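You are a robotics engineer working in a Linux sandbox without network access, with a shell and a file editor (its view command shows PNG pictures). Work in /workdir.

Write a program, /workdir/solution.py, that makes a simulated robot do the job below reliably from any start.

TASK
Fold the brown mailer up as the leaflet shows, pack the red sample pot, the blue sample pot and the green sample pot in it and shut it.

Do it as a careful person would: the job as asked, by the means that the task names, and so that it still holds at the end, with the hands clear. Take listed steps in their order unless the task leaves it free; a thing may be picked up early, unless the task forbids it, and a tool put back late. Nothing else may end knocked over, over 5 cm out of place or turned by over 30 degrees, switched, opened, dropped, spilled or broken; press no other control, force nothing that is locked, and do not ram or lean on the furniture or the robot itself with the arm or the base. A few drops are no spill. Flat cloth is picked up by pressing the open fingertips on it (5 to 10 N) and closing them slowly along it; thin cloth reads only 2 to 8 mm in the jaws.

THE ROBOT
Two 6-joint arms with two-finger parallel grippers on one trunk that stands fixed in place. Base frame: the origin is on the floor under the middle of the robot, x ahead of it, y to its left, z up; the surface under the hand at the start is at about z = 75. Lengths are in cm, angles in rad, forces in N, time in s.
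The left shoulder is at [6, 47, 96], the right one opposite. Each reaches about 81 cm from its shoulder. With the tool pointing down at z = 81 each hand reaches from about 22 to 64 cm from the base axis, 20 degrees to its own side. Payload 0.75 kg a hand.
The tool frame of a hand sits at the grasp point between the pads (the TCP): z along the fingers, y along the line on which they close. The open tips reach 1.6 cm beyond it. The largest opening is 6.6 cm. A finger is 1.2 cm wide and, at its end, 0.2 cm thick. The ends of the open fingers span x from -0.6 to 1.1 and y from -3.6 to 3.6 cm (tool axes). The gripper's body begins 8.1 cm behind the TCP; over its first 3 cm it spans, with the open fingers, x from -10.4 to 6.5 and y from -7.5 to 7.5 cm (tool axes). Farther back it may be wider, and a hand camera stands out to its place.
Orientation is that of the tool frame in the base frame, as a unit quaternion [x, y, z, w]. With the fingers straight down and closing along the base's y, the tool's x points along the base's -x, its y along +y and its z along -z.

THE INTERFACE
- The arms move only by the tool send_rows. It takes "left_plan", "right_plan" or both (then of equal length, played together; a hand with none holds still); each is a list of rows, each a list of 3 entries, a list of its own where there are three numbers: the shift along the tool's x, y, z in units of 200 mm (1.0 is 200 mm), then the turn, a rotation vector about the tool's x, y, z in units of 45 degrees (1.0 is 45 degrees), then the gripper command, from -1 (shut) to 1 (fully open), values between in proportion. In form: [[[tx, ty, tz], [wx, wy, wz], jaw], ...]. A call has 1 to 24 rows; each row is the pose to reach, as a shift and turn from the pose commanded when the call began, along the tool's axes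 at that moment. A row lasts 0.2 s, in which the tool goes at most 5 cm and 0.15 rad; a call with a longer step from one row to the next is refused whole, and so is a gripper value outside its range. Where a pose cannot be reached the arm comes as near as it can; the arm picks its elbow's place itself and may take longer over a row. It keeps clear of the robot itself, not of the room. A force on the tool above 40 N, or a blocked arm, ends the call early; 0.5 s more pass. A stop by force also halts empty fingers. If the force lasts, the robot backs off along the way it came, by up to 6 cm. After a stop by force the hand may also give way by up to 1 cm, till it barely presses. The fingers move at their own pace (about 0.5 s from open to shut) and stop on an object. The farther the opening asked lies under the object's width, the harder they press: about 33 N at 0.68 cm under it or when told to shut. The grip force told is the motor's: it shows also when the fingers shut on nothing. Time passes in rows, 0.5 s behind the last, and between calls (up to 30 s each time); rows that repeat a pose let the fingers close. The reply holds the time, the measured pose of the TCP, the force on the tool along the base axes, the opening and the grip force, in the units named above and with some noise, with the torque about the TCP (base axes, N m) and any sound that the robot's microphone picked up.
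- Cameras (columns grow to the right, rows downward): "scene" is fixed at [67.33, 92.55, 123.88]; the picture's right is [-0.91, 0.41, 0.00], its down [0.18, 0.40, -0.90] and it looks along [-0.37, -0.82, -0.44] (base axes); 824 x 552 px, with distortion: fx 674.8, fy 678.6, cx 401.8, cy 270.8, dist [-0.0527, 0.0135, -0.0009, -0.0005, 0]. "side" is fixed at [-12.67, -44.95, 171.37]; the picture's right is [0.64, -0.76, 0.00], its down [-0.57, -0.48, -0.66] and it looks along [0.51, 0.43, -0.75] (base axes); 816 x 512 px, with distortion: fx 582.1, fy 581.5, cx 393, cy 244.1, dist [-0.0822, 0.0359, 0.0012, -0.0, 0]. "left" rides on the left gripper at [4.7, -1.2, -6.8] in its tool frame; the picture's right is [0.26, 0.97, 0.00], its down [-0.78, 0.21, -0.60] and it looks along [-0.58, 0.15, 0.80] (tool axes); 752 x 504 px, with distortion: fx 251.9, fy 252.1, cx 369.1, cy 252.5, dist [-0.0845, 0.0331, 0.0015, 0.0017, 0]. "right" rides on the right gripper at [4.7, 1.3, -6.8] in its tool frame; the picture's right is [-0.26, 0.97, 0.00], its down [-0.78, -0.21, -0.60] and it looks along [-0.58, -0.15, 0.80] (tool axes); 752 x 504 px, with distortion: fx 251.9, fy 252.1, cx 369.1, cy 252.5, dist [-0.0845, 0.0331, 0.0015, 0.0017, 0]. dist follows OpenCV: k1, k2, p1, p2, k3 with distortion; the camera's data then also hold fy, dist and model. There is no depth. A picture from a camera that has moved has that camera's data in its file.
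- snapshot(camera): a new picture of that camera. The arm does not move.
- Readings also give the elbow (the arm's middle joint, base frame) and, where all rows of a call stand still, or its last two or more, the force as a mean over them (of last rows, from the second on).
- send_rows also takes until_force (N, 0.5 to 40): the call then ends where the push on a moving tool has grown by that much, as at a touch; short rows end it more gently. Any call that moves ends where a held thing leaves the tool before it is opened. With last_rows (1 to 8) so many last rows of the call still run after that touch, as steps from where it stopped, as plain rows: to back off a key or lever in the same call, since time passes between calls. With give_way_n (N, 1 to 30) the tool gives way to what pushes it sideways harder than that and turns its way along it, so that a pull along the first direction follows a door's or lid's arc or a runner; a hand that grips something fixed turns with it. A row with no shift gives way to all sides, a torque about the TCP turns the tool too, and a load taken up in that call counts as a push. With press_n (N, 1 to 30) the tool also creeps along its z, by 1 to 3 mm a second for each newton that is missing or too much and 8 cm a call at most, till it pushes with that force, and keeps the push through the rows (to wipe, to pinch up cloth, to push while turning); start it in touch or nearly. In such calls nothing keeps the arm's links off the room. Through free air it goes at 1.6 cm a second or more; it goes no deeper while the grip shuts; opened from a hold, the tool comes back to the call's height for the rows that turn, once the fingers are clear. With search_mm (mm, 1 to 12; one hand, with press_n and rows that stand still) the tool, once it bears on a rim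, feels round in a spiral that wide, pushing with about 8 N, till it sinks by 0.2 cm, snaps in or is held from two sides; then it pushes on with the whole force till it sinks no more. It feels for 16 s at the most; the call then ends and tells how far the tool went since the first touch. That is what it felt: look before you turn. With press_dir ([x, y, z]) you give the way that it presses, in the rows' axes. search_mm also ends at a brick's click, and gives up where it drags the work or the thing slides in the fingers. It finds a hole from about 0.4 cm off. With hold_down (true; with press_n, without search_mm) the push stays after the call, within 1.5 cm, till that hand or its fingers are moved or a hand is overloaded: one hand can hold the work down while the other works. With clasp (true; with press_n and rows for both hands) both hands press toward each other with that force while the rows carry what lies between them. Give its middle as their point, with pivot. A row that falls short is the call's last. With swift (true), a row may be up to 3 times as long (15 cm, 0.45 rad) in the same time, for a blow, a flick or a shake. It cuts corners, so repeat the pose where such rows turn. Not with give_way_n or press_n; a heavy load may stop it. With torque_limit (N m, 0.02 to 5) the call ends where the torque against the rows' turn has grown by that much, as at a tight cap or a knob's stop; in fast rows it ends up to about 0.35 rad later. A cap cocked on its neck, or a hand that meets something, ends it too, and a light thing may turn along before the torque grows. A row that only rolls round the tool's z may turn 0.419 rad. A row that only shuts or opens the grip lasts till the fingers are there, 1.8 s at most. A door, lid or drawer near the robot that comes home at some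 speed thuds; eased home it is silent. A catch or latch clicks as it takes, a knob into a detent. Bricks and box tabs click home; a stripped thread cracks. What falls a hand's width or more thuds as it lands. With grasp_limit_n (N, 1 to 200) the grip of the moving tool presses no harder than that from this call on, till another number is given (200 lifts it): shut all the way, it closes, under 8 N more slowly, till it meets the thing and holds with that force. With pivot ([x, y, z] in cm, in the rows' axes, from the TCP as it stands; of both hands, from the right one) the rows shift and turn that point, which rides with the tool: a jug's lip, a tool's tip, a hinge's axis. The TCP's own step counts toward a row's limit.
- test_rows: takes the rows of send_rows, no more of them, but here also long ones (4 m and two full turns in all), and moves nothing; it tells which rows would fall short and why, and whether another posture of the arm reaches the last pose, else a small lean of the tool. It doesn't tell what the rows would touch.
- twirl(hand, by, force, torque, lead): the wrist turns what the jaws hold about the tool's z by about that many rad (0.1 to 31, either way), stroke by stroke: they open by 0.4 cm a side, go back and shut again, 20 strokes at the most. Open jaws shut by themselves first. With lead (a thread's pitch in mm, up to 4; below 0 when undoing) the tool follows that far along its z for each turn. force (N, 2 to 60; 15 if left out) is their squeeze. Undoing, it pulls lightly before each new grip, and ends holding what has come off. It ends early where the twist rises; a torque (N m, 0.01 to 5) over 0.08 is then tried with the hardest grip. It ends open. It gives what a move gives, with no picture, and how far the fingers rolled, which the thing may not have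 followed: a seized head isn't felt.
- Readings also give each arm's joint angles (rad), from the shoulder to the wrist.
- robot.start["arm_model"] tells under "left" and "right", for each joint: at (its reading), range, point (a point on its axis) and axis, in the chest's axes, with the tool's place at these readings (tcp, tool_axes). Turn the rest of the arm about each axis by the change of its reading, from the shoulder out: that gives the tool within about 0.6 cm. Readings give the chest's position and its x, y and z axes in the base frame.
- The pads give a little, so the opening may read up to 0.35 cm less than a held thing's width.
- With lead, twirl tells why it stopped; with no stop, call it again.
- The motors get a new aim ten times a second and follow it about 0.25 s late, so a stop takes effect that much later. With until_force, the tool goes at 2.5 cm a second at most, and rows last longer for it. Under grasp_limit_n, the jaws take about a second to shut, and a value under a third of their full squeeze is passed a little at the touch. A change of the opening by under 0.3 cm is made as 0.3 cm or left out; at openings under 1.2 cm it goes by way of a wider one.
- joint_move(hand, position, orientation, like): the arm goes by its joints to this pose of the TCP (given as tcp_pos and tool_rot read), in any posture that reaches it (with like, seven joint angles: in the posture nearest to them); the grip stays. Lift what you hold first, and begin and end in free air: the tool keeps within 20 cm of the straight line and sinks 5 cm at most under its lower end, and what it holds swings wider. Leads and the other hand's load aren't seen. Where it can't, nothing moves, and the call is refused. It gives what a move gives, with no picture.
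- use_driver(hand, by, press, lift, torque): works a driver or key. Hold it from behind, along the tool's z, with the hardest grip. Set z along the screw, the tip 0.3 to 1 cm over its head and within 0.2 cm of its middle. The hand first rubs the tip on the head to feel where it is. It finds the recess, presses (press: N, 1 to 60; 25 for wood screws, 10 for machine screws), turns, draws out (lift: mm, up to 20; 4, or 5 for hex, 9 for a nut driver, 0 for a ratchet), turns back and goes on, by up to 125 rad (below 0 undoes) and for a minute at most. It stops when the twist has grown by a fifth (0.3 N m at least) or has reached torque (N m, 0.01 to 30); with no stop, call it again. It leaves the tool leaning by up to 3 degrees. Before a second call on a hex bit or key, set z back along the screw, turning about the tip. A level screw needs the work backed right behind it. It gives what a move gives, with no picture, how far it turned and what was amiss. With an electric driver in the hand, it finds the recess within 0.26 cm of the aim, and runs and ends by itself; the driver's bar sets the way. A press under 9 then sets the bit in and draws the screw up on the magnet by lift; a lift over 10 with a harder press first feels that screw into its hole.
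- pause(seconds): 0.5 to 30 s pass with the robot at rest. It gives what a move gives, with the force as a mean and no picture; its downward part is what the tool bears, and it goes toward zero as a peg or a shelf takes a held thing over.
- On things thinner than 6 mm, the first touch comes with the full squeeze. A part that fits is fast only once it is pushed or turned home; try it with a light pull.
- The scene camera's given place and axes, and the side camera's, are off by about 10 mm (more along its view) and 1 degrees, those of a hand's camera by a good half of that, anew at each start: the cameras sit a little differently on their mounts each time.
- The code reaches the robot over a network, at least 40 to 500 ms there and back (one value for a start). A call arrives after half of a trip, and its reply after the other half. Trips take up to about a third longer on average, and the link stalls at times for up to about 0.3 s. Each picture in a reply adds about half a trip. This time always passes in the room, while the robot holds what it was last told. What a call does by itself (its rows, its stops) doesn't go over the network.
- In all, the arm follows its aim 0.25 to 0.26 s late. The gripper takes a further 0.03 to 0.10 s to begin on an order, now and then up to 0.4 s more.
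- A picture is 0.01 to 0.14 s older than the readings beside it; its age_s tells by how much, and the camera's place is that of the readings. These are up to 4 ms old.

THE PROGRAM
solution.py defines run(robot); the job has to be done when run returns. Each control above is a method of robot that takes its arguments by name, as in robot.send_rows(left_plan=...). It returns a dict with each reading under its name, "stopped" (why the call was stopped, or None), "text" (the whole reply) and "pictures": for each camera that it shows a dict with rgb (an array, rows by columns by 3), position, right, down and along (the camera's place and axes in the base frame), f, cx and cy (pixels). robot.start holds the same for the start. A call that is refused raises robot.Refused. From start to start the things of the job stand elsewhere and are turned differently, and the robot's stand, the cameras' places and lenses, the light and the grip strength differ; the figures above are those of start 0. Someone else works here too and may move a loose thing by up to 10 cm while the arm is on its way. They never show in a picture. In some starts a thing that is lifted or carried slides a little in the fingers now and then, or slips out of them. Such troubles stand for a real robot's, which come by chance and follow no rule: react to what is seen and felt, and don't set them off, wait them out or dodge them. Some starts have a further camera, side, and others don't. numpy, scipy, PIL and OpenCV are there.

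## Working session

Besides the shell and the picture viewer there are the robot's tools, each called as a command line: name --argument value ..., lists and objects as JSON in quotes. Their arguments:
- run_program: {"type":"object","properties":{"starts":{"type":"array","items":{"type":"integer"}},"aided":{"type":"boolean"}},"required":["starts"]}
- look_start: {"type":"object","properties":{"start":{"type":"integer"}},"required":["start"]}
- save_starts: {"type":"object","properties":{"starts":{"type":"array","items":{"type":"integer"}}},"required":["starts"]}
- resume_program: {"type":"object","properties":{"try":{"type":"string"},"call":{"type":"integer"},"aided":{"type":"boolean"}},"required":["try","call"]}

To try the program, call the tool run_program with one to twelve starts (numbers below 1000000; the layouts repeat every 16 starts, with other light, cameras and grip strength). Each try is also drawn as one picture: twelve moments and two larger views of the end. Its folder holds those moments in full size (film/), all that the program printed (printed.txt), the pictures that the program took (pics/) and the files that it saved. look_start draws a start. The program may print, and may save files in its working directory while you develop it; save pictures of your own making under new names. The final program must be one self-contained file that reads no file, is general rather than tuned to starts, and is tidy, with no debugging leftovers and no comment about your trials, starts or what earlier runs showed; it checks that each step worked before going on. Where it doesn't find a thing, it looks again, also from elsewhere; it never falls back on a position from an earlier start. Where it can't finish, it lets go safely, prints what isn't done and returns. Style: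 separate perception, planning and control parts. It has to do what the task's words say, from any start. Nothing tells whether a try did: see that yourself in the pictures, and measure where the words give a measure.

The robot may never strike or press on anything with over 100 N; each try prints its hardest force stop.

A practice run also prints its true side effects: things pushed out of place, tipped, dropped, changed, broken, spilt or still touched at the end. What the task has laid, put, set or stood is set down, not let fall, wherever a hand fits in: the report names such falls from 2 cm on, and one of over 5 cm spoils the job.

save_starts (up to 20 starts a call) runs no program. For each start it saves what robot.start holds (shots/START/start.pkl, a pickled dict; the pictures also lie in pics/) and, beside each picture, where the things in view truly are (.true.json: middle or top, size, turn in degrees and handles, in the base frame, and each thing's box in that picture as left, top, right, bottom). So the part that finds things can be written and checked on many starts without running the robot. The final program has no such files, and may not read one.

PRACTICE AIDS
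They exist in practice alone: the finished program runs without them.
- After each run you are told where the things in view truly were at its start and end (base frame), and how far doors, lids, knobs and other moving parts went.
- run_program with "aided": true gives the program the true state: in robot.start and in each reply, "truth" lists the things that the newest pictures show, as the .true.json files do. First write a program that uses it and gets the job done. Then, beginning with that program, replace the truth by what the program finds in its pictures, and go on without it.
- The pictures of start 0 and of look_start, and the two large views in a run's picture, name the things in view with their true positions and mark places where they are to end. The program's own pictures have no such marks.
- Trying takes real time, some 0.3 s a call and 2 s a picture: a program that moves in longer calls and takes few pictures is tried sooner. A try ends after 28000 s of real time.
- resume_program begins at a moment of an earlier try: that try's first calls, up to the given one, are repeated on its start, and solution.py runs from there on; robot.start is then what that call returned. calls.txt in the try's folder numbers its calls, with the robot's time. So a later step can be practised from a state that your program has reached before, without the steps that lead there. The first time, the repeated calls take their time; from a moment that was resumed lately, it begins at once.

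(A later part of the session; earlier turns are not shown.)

```bash
cd /workdir && cat src/f_job.py
```

```text
# ======================================================================================
# The job
# ======================================================================================

class Job:
    PARKING = {"left": (27, 46, 99), "right": (27, -20, 101)}

    def __init__(self, robot):
        self.link = Link(robot)
        self.hands = {name: Hand(self.link, name) for name in HANDS}
        self.left, self.right = self.hands.values()
        self.room, self.holder, self.held_at, self.shapes = Room(self.hands), None, None, [{}]

    @property
    def mailer(self):
        return self.room.mailer

    def hand_on(self, side):
        return self.hands[SIDE_NAMES[side]]

    def steps(self):
        steps = [("find the mailer", self.calibrate), ("find the pots", self.find_pots)]
        steps += [(f"raise the {wall} wall", partial(self.raise_wall, end)) for end, wall in END_NAMES.items()]
        for side in (-1, 1):
            steps += [(f"fold the {ear_name(end, side)} in", partial(self.fold_ear, end, side)) for end in END_NAMES]
            steps += [(f"fold and lock the {SIDE_NAMES[side]} wall", partial(self.lock_side, side))]
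        steps += [(f"pack the {colour} pot", partial(self.pack, colour)) for colour in COLOURS]
        return steps + [("fold the tuck flap and the wings", self.fold_flaps), ("shut the lid", self.shut)]

    def attempt(self, step, tries=4):
        """Does a step, and after a trouble clears the hands, looks anew and tries again."""
        for count in range(tries):
            try:
                if count and self.room.board is not None:
                    self.look(self.left)
                    self.find_pots()
                step()
                return True
            except Trouble as trouble:
                print(f"Trouble: {trouble}.")
                self.clear_hands()
        return False

    # ---- getting about

    def travel(self, hand, q, width=OPEN):
        if abs(hand.way.width - width) > 0.05:
            hand.change(width=width, rest=2)
        for posture in self.room.route(hand, q, width):
            for leg in straight_legs(hand.arm, hand.q, posture):
                hand.jump(leg)

    def begin(self, hand, *paths):
        """Brings the hand to the start of the first of these paths for which there is room; gives that path."""
        others, best = self.room.other(hand).balls(), (None, -0.2, None)
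        for ways in paths:
            q, margin = self.room.best_posture(hand, ways, others)
            if margin > best[1]:
                best = (q, margin + 0.3, ways)
            if margin > 0.6:
                break
        q, _, ways = best
        if q is None:
            raise Trouble(f"the {hand.name} arm has no room for its path")
        self.travel(hand, q, ways[0].width)
        hand.trim()
        return ways

    def reach(self, hand, *paths):
        """Brings the hand exactly to the second way of one of these paths; gives the rest of that path."""
        ways = self.begin(hand, *paths)
        hand.follow(ways[1:2], step=1.0)
        hand.settle()
        return ways[2:]

    def park(self, hand):
        q = hand.posture(pose(leaning(0, 0), self.PARKING[hand.name]), np.array([0, 0, 2, 0, 1, 0]))
        if np.abs(q - hand.q).max() > 0.05:
            self.travel(hand, q)

    def let_go(self, hand, distance=6.0):
        """Eases off, opens the fingers and draws them straight back."""
        hand.follow([Way(hand.tip(), hand.way.width)])
        hand.change(width=max(min(hand.width() + 3.3, OPEN), hand.way.width), rest=3)
        if hand is self.holder:
            self.holder = None
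        hand.shift(-distance * hand.way.pose[:3, 2])

    def clear_hands(self):
        """Sets the mailer down, lets go of it and takes both hands away, as far as that can be done."""
        if self.mailer is None:
            return
        for hand in sorted(self.hands.values(), key=lambda hand: hand is self.holder):
            if hand is self.holder:
                with suppress(Trouble):
                    self.carry(on_table(*spot_of(self.mailer.place)))
            if self.room.free_gap(hand, hand.width())(hand.joints()) < 1.5:
                try:
                    self.let_go(hand)
                except Trouble:
                    with suppress(Trouble):
                        hand.shift(6 * UP)
        self.holder, self.room.mailer = None, self.mailer.placed(on_table(*spot_of(self.mailer.place)))
        for hand in self.hands.values():
            with suppress(Trouble):
                self.park(hand)

    # ---- finding things

    def view(self, hand):
        view = self.link.view(hand.name)
        view.camera = hand.tip() @ hand.mount
        return view.hide(self.room.blinds(hand, hand.balls()))

    def view_from(self, hand, points, azimuths, leans, distances, attempt=0):
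        """A picture of the points from the nearest fit viewpoint, or from a later one on a new attempt."""
        options = self.room.viewpoints(hand, points, azimuths, leans, distances, 32)
        if not options:
            raise Trouble(f"the {hand.name} hand finds no viewpoint")
        options.sort(key=lambda q: np.abs(q - hand.q).sum())
        self.travel(hand, options[min(8 * attempt, len(options) - 1)])
        self.link.wait(0.5)
        return self.view(hand)

    def find_blank(self):
        """Finds the flat blank roughly, in any camera."""
        for camera in ("scene", *HANDS, "scene"):
            view = self.link.view(camera).hide(np.vstack([hand.balls()[FINGER_BALLS:] for hand in self.hands.values()
                                                          if hand.name != camera]))
            guess = search_mailer(view, Mailer(on_table(38, 15, 0)), span=28, turn=180, step=2.0)
            fit = fit_mailer([view], guess, camera_slack=sigmas_of(1, 2))
            if fit.match > 0.85 and fit.edges > 80:
                self.room.mailer = fit.mailer
                return
        raise Trouble("the mailer is not in sight")

    def calibrate(self):
        """Finds the cameras' mounts and the joints' offsets, with the flat blank as a target."""
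        self.find_blank()
        for hand in self.hands.values():
            mount = find_mount(self.view(hand), hand.mount, hand.width())
            self.park(hand)
            mount = find_mount(self.view(hand), hand.mount, hand.width()) if mount is None else mount
            if mount is None:
                raise Trouble(f"the {hand.name} camera does not show its fingers")
            hand.mount = mount
        shots = [shot for hand in (self.right, self.left) for shot in self.shoot_blank(hand)]
        offsets, place, misfits = fit_offsets({n: h.arm for n, h in self.hands.items()}, shots, self.mailer.place)
        if misfits.max() > 2.5:
            raise Trouble("the pictures of the blank do not agree")
        for name, hand in self.hands.items():
            hand.calibrate(offsets[name])
        self.room.mailer = Mailer(place)

    def shoot_blank(self, hand):
        target, shots = self.mailer.point(4, 0, 0), []
        azimuths = (-150, 50) if hand is self.left else (0, 130)
        options = self.room.viewpoints(hand, self.mailer.points()[::20], azimuths, (0, 50), (26, 34), 80)
        for q in telling_postures(hand, options, target, 9):
            self.travel(hand, q)
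            self.link.wait(0.5)
            camera = locate_camera(self.view(hand), self.mailer)
            if camera is not None:
                shots.append((hand.name, hand.readings(), camera @ inverse(hand.mount)))
            if len(shots) == 5:
                self.park(hand)
                return shots
        raise Trouble(f"the {hand.name} camera does not see the blank well")

    def spot_pot(self, view, colour, near, half):
        """Notes where a pot stands, if the picture shows it."""
        found = find_pot(view, colour, near, near[2], half)
        found = None if found is None else find_pot(view, colour, found, self.room.pot_top(found)[2], 4)
        if found is not None:
            self.room.pots[colour] = found
        return found is not None

    def find_pots(self):
        """Finds the pots that are not yet packed and the board that they stand on."""
        wanted = [colour for colour in COLOURS if not self.room.packed(colour)]
        if not wanted:
            return
        known = [self.room.pots[colour] for colour in wanted if colour in self.room.pots]
        target = np.mean(known, 0) if known else np.array([37.0, -12.0, TABLE + BOARD + POT_HEIGHT])
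        around, missing = at_height(14 * np.transpose(cos_sin(np.arange(0, 360, 15))), 0), set(wanted)
        for attempt in range(5):
            view = self.view_from(self.right, target + around, (-30, 110), (0, 15), (26, 34), attempt)
            seen = [colour for colour in wanted if self.spot_pot(view, colour, target, 28)]
            missing -= set(seen)
            if seen:
                target = np.mean([self.room.pots[colour] for colour in seen], 0)
                board = find_board(view, [self.room.pots[colour] for colour in seen])
                self.room.board = self.room.board if board is None else board
            if not missing and self.room.board is not None:
                for colour in seen:
                    self.spot_pot(view, colour, self.room.pots[colour], 4)
                return self.park(self.right)
        raise Trouble("the pots are not all in sight")

    def expect(self, *shapes):
        """Notes the shapes that the next look may find, the likeliest first."""
        self.shapes = list(shapes)

    def look(self, hand, azimuths=(-150, -30), leans=(10, 40)):
        """Measures where the mailer stands and how far the creases in question are folded."""
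        self.room.mailer, turn = self.mailer.folded(self.shapes[0]), heading_of(self.mailer.place)
        hinges = {"back": 5} | {name: 15 for shape in self.shapes for name in shape}
        for attempt in range(4):
            view = self.view_from(hand, self.mailer.points()[::20], np.add(azimuths, turn), leans, (27, 34), attempt)
            fit = recognise(view, [self.mailer.folded(shape) for shape in self.shapes], hinges,
                            HELD if self.holder else STANDING)
            if fit.match > 0.95 and fit.edges > 50:
                self.room.mailer, self.shapes = fit.mailer, [{}]
                return
        raise Trouble("the mailer does not look as it should")

    def look_from(self, side):
        self.look(self.hand_on(side), (-70 * side, -20 * side), (25, 55))

    # ---- the front and back walls

    def drag(self, goal):
        """Slides the flat blank toward a place under the left hand's open fingertips."""
        hand, places = self.left, self.room.drag_leg(goal)
        press = max(drag_presses(hand.arm, blend(places[0], places[-1], 0.5)), key=lambda press: min(
            self.room.best_posture(hand, [Way(place @ press) for place in places])[1],
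            card_gap([Way(press)], self.mailer.angles), self.room.ENOUGH))
        path = [Way(place @ press) for place in places]
        self.begin(hand, [Way(shifted(path[0].pose, 4 * UP)), *path])
        hand.shift(-3 * UP)
        hand.touch_down(1.0, 18)
        sunk = UP * (hand.way.pose[2, 3] - path[0].pose[2, 3])
        self.room.mailer = self.mailer.placed(places[-1])
        hand.follow(dragging([shifted(way.pose, sunk) for way in path], 18))
        hand.shift(hand.error() * [1, 1, 0])
        hand.let_up()

    def tow(self, goal):
        """Slides the mailer to a place by its upright lid."""
        hand, places = self.left, self.room.slide_route(goal)
        holds = [lid_hold(1, lean) for lean in (75, 65, 85)]
        ways = self.reach(hand, *([*placed(self.upright_lid(), hold), *(Way(place @ hold[-1].pose, 0.0) for place in places)]
                                  for hold in holds))
        if hand.grip() < 0.1:
            raise Trouble("the fingers missed the lid")
        self.room.mailer = self.mailer.placed(goal).folded({"back": 88})
        hand.follow([Way(shifted(way.pose, 0.3 * UP), 0.0) for way in ways], step=0.8, turn=0.04)
        hand.settle(0.2)
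        hand.shift(-0.3 * UP)
        self.let_go(hand, 8.5)

    def slide(self, goal):
        for _ in range(9):
            distance, angle = apart(self.mailer.place, goal)
            if distance < 1.0 and angle < 0.06:
                return
            (self.tow if self.mailer.angles["back"] > 60 else self.drag)(goal)
            self.look(self.left)
        raise Trouble("the mailer does not slide to its place")

    def pin(self, hold):
        ways = self.begin(self.right, placed(self.mailer.place, hold))
        self.right.follow([Way(shifted(ways[-1].pose, UP))])
        self.right.touch_down(1.0, 20)

    def lift_ear(self, end):
        """Lifts a flat left ear by its edge and holds it till it stays half up."""
        hand, outward, ear = self.left, self.mailer.direction(0, 1, 0), ear_name(end, 1)
        arc = placed(self.mailer.place, [ear_lift(end, angle) for angle in range(0, 96, 5)])
        start = shifted(arc[0].pose, 0.8 * outward)
        self.begin(hand, [Way(shifted(start, 4 * UP)), *arc])
        self.expect({ear: 50}, {ear: 25}, {ear: 0})
        hand.follow([Way(shifted(start, UP))])
        hand.touch_down(1.0, 0.5)
        hand.shift(-0.9 * outward, step=0.1, push=arc[0].push - 0.3 * UP)
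        met = hand.tip()[:3, 3] - arc[0].pose[:3, 3]
        arc = [way._replace(pose=shifted(way.pose, met)) for way in arc]
        hand.follow(arc, step=0.4)
        self.link.wait(6)
        hand.follow(eased(arc[15:9:-1]))
        hand.shift(2 * outward)
        hand.shift(6 * UP)
        self.look(hand)

    def swing_wall(self, end):
        hand, wall, ear, twin = self.left, END_NAMES[end], ear_name(end, 1), ear_name(end, -1)
        place, angles = self.mailer.place, (self.mailer.angles[wall], self.mailer.angles[ear])
        swing = self.reach(hand, placed(place, [ear_grasp(end, *angles, out=5, width=3), ear_grasp(end, *angles, width=3),
                                                *wall_swing(end, angles[0])]))
        self.expect({wall: 86, ear: 6, twin: -15}, *({wall: a, ear: e, twin: 0} for a in (0, 30, 60) for e in (10, 45)))
        if hand.grip() < 0.12:
            raise Trouble(f"the fingers missed the {ear}")
        hand.follow(swing, step=1.0, turn=0.08)
        self.link.wait(25)
        hand.follow(placed(place, [*wall_swing(end, 80)[-2::-1], ear_grasp(end, 90, 30)]), step=1.0)
        self.link.wait(3)
        hand.follow(placed(place, [ear_grasp(end, 90, 15)]))
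        hand.change(width=4, rest=3)
        hand.follow(placed(place, [ear_grasp(end, 90, 15, out=7, width=4)]))

    def raise_wall(self, end):
        """Folds the front or back wall up by its left ear, while the right hand pins the blank down."""
        wall, ear = END_NAMES[end], ear_name(end, 1)
        paths = [[ear_grasp(end, 0, 50, out=4.5, width=3), ear_grasp(end, 0, 50), *wall_swing(end, 0)],
                 [ear_lift(end, angle) for angle in (0, 45, 95)]]
        if self.mailer.angles[wall] < 70:
            goal, hold = self.room.choose_place((39, 19, 0) if end > 0 else (43, 19, -10), self.mailer.angles,
                                                Work(self.right, strip_holds(), self.left, paths))
            self.slide(goal)
            self.pin(hold)
            self.look(self.left)
            for _ in range(3):
                if self.mailer.angles[ear] + self.mailer.angles[wall] < 35:
                    self.lift_ear(end)
            if self.mailer.angles[ear] + self.mailer.angles[wall] < 35:
                raise Trouble(f"the {ear} does not come up")
            self.swing_wall(end)
            self.right.let_up()
            self.park(self.right)
            self.look(self.left)
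        if self.mailer.angles[wall] < 70:
            raise Trouble(f"the {wall} wall does not stay up")

    # ---- holding and carrying the mailer by its front wall

    def take_hold(self, hand, hold, goal):
        """Takes the front wall between the fingers, in a posture that serves at the goal too."""
        self.reach(hand, [*placed(self.mailer.place, hold), Way(goal @ hold[-1].pose, 0.0)])
        if not 0.1 < hand.grip() < 0.7:
            raise Trouble("the fingers missed the front wall")
        self.holder = hand

    def carry(self, goal):
        """Takes the held mailer to a place, just clear of the table."""
        hand = self.holder
        grip = inverse(self.mailer.place) @ hand.way.pose
        grip[:3, :3] = fingers_along(grip[:3, 2] * [0, 1, 1], grip[:3, 1] * [1, 0, 0])
        places = [shifted(place, 0.7 * UP) for place in (self.mailer.place, *self.room.slide_route(goal), goal)]
        hand.follow([Way(place @ grip, 0.0) for place in places], step=1.2, turn=0.06)
        hand.settle(0.2)
        hand.shift(-0.8 * UP, step=0.3)
        self.room.mailer, self.held_at = self.mailer.placed(goal), goal
        if hand.width() < 0.1:
            self.holder = None
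            raise Trouble("the mailer slipped out of the fingers")

    def move_to(self, spot, side):
        """Sets the mailer down at a spot, with the hand that holds it or else the one on this side."""
        if not self.holder:
            self.take_hold(self.hand_on(side), wall_hold(side, 0.8, 40, 180), spot)
        self.carry(spot)
        self.let_go(self.holder)

    def hold_at(self, side, hold, goal, bent):
        """Has the other hand hold the mailer at a place for work on this side."""
        hand, worker = self.hand_on(-side), self.hand_on(side)
        if self.holder or self.room.best_posture(hand, placed(self.mailer.place, hold))[1] < 0.3:
            self.move_to(on_table(*spot_of(goal)), side)
            self.room.mailer = self.mailer.folded(lying_flat(self.mailer.angles))
        self.park(worker)
        self.take_hold(hand, hold, goal)
        self.carry(goal)
        self.room.mailer = self.mailer.folded(bent)
        self.check_hold(side)

    def check_hold(self, side):
        """Looks at the held mailer from this side, and puts it right where it has slid in the fingers."""
        for _ in range(3):
            self.look_from(side)
            distance, angle = apart(self.mailer.place, self.held_at)
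            if distance < 1.2 and angle < 0.07:
                return
            self.carry(self.held_at)
        raise Trouble("the mailer does not follow the hand that holds it")

    # ---- the side walls

    def tip_up(self, side):
        """Raises this side of the mailer off the table, so that the hand there gets at its ears and under its strip."""
        if self.holder is self.hand_on(-side) and self.mailer.direction(0, side, 0)[2] > 0.12:
            return
        shape, (tilt, bent) = self.mailer.angles, tipping(side, self.mailer.angles)
        paths = [ear_fold(end, side, shape[wall]) for end, wall in END_NAMES.items()]
        work = Work(self.hand_on(-side), balanced_holds(-side, tilt), self.hand_on(side), [*paths, strip_raise(side)])
        place, hold = self.room.choose_place((37, 17, 0), shape | bent, work, tilt)
        self.hold_at(side, placed(tilt, hold[:-1]), place, bent)

    @staticmethod
    def pinch_flap(hand, ways, width):
        """Pushes a flap over and pinches it toward its panel."""
        hand.follow(ways, step=0.4)
        hand.follow([Way(ways[-1].pose, width)], rest=5)

    @staticmethod
    def leave_flap(hand, ways):
        hand.follow(eased(ways[-1:]), rest=2)
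        hand.follow(eased(ways[-2:-5:-1]), step=0.5)
        hand.shift(-5 * hand.way.pose[:3, 2])

    def fold_ear(self, end, side):
        hand, wall, ear = self.hand_on(side), END_NAMES[end], ear_name(end, side)
        self.tip_up(side)
        ways = self.reach(hand, *(placed(self.mailer.place, ear_fold(end, side, self.mailer.angles[wall], lean))
                                  for lean in (64, 60)))
        self.expect({ear: 92, wall: 88}, {ear: 25, wall: 88})
        self.pinch_flap(hand, ways, 1.2)
        self.link.wait(8)
        self.leave_flap(hand, ways)
        self.check_hold(side)
        if self.mailer.angles[ear] < 70:
            raise Trouble(f"the {ear} does not stay folded")

    def raise_strip(self, side):
        hand = self.hand_on(side)
        self.tip_up(side)
        ways = self.reach(hand, *(placed(self.mailer.place, strip_raise(side, lean)) for lean in (70, 66, 74)))
        self.expect(*(strip_shape(side, *angles) for angles in ((53, 80), (25, 35), (0, 0))))
        hand.follow(ways, step=1.0)
        self.link.wait(10)
        hand.follow(eased(ways[-2:2:-1]), step=1.0)
        hand.shift(self.mailer.direction(0, 4 * side, 1))
        self.look_from(side)

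    def lower_side(self, side):
        """Sets this side down on the table; the right wall leans toward its hand, which is at the end of its reach."""
        shape = self.mailer.angles | lying_flat(self.mailer.angles)
        work = Work(self.hand_on(-side), aside_holds(-side), self.hand_on(side), [strip_roll(side)])
        tilt = turn_about(np.array([0, -STRIP_HINGE, 0]), [1, 0, 0], 9 if side < 0 else 0)
        place, hold = self.room.choose_place((35, 16, 10) if side < 0 else (38, 16, 0), shape, work, tilt)
        self.hold_at(side, hold, place, {})

    def roll_strip(self, side):
        hand = self.hand_on(side)
        ways = self.reach(hand, placed(self.mailer.place, strip_roll(side, *self.mailer.strip(side))))
        self.expect(*(strip_shape(side, *angles) for angles in ((90, 270), (52, 152), (53, 80))))
        hand.follow(ways, step=0.5)
        hand.squeeze(8)
        hand.change(push=-24 * UP, rest=4)
        hand.change(push=np.zeros(3))
        hand.squeeze(200, hand.width())
        self.let_go(hand)
        self.look_from(side)

    def lock_side(self, side):
        """Folds the outer wall up and rolls the inner wall over the ears into its slots."""
        if self.mailer.angles[part_name(side, "outer")] < 35:
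            self.raise_strip(side)
        if self.mailer.angles[part_name(side, "outer")] < 35:
            raise Trouble(f"the {SIDE_NAMES[side]} wall does not stay up")
        if not self.mailer.locked(side):
            self.lower_side(side)
            self.roll_strip(side)
        if not self.mailer.locked(side):
            raise Trouble(f"the {SIDE_NAMES[side]} wall did not lock")
        self.room.mailer = self.mailer.folded(strip_shape(side, 90, 270))

    # ---- the pots

    def make_room(self):
        """Leaves the tray standing free where the hands have room to pack and shut it."""
        unheld = [setting_down(pot_release(colour)) for colour in COLOURS]
        work = Work(self.right, [wing_fold(-1)], self.left, [tuck_roll(), wing_fold(1)],
                    [*unheld, shutting(tray_shape() | {"tuck": 72})])
        liked = (37, max(17, self.room.board[:, 1].max() + 17), 5)
        place, _ = self.room.without(*COLOURS).choose_place(liked, self.mailer.angles, work)
        if self.holder or max(apart(place, self.mailer.place)) > 0.03:
            inside = {colour: apply(inverse(self.mailer.place), self.room.pots.pop(colour))
                      for colour in COLOURS if self.room.packed(colour)}
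            self.move_to(place, 1)
            self.park(self.right)
            self.look(self.left)
            self.room.pots |= {colour: self.mailer.point(*pot) for colour, pot in inside.items()}

    def take_pot(self, hand, colour, ways):
        """Looks at the pot from just above it and takes it; False if it stands elsewhere by now."""
        planned = self.room.pots[colour]
        self.travel(hand, self.room.without(colour).best_posture(hand, ways)[0], POT_OPENING)
        hand.trim()
        hand.settle()
        if not self.spot_pot(self.view(hand), colour, planned, 14):
            raise Trouble(f"the {colour} pot is not where it was")
        moved = self.room.pots[colour] - planned
        if np.linalg.norm(moved) > 1.2:
            return False
        hand.follow([Way(shifted(way.pose, moved), way.width) for way in ways[:2]], step=1.0)
        hand.settle()
        if not 3.2 < hand.grip() < 4.2:
            raise Trouble(f"the fingers missed the {colour} pot")
        return True

    def put_pot(self, hand, colour, release, rise):
        """Carries the held pot over and sets it down; where that fails, puts it back."""
        trail = [hand.way.pose, shifted(hand.way.pose, rise * UP)]
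        del self.room.pots[colour]
        try:
            hand.follow([Way(trail[-1], 0.0)], step=1.0)
            route = self.room.pot_route(hand, release)
            hand.follow([Way(T, 0.0) for T in route], step=1.6, turn=0.08)
            trail += route
            if hand.width() < 3.2:
                raise Trouble(f"the {colour} pot slipped out of the fingers")
            hand.settle()
            if hand is self.left and not self.mailer_stays(hand):
                raise Trouble("the mailer has been moved")
            hand.follow([Way(shifted(release, UP), 0.0)], step=1.0)
            hand.settle()
        except Trouble:
            hand.follow([Way(T, 0.0) for T in trail[::-1]], step=1.2, turn=0.08)
            raise
        else:
            hand.shift(-1.15 * UP, step=0.25)
        finally:
            self.room.pots[colour] = self.room.pot_top(hand.tip()[:3, 3])
            hand.change(width=POT_LOOSE, rest=3)
            hand.shift(7 * UP, step=1.0)

    def mailer_stays(self, hand):
        """Whether the mailer, seen past a held pot, is still where it was."""
        fit = fit_mailer([self.view(hand).hide(np.array([[*hand.tip()[:3, 3], 3.0]]))], self.mailer)
        return fit.match > 0.85 and apart(fit.mailer.place, self.mailer.place)[0] < 0.8

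    def pack(self, colour):
        """The left hand packs the pot; one that it cannot reach is first set nearer by the right hand."""
        self.make_room()
        for _ in range(5):
            if self.room.packed(colour):
                return
            hand, ways = self.room.choose_transfer(colour)
            self.park(self.room.other(hand))
            if self.take_pot(hand, colour, ways):
                self.put_pot(hand, colour, ways[-1].pose, 8.0 if hand is self.left else 1.8)
                if not self.spot_pot(self.view(hand), colour, self.room.pots[colour], 8):
                    raise Trouble(f"the {colour} pot is not where it was set down")
        raise Trouble(f"the {colour} pot does not get into the mailer")

    # ---- the lid

    def upright_lid(self):
        return self.mailer.carrying("lid", {"back": 90, "lid": 0})

    def roll_tuck(self):
        hand = self.left
        ways = self.reach(hand, *(placed(self.upright_lid(), tuck_roll(lean)) for lean in (76, 84)))
        if hand.grip() < 0.1:
            raise Trouble("the fingers missed the tuck flap")
        hand.follow(ways, step=1.0)
        self.link.wait(10)
        hand.follow(ways[-2:4:-1], step=1.0)
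        self.let_go(hand)
        self.room.mailer = self.mailer.folded({"tuck": 72})

    def fold_wing(self, side):
        """Pinches a wing against the lid and presses the mailer down by it; gives the way back."""
        hand = self.hand_on(side)
        ways = self.reach(hand, *(placed(self.upright_lid(), wing_fold(side, lean)) for lean in (72, 64, 80)))
        self.room.mailer = self.mailer.folded({part_name(side, "wing"): 100})
        self.pinch_flap(hand, ways, 0.9)
        hand.change(push=-8 * UP)
        return ways

    def fold_flaps(self):
        """Folds the tuck flap and the wings; one hand always holds the lid for the other."""
        self.make_room()
        self.expect({"lid": 0})
        self.look(self.left)
        wings, angles = [part_name(side, "wing") for side in SIDE_NAMES], self.mailer.angles
        self.expect(*({"lid": 0, "tuck": tuck, wings[0]: left, wings[1]: right}
                      for tuck in (72, 0) for left in (100, 0) for right in (100, 0)))
        if angles[wings[1]] > 30:
            self.fold_wing(-1)
        else:
            self.reach(self.right, *(placed(self.upright_lid(), lid_hold(-1, lean)) for lean in (75, 65)))
            if self.right.grip() < 0.1:
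                raise Trouble("the fingers missed the lid")
            self.right.change(push=-8 * UP)
        if angles["tuck"] < 55:
            self.roll_tuck()
        left_way = self.fold_wing(1)
        self.let_go(self.right, 9)
        right_way = self.fold_wing(-1)
        self.link.wait(10)
        self.leave_flap(self.left, left_way)
        self.leave_flap(self.right, right_way)
        self.park(self.right)
        self.look_from(1)
        if self.mailer.angles["tuck"] < 55 or min(self.mailer.angles[wing] for wing in wings) < 80:
            raise Trouble("the lid's flaps do not stay folded")

    def shut(self):
        hand, angles = self.left, self.mailer.angles
        ways = self.reach(hand, placed(self.mailer.place, shutting(angles)))
        self.expect(*({"back": 90, "lid": lid, "tuck": tuck} for lid, tuck in ((90, 90), (70, 95), (45, 72), (20, 72))))
        hand.follow(ways, step=0.5, turn=0.06)
        self.link.wait(25)
        hand.let_up()
        self.look_from(1)
        if self.mailer.angles["lid"] < 82:
            raise Trouble("the lid does not stay shut")
        self.park(hand)


def run(robot):
    job = Job(robot)
    steps = job.steps()
    for index, (_, step) in enumerate(steps):
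        if not job.attempt(step):
            print("Not done: " + "; ".join(name for name, _ in steps[index:]) + ".")
            return
    print("The mailer is folded, packed and shut.")
```

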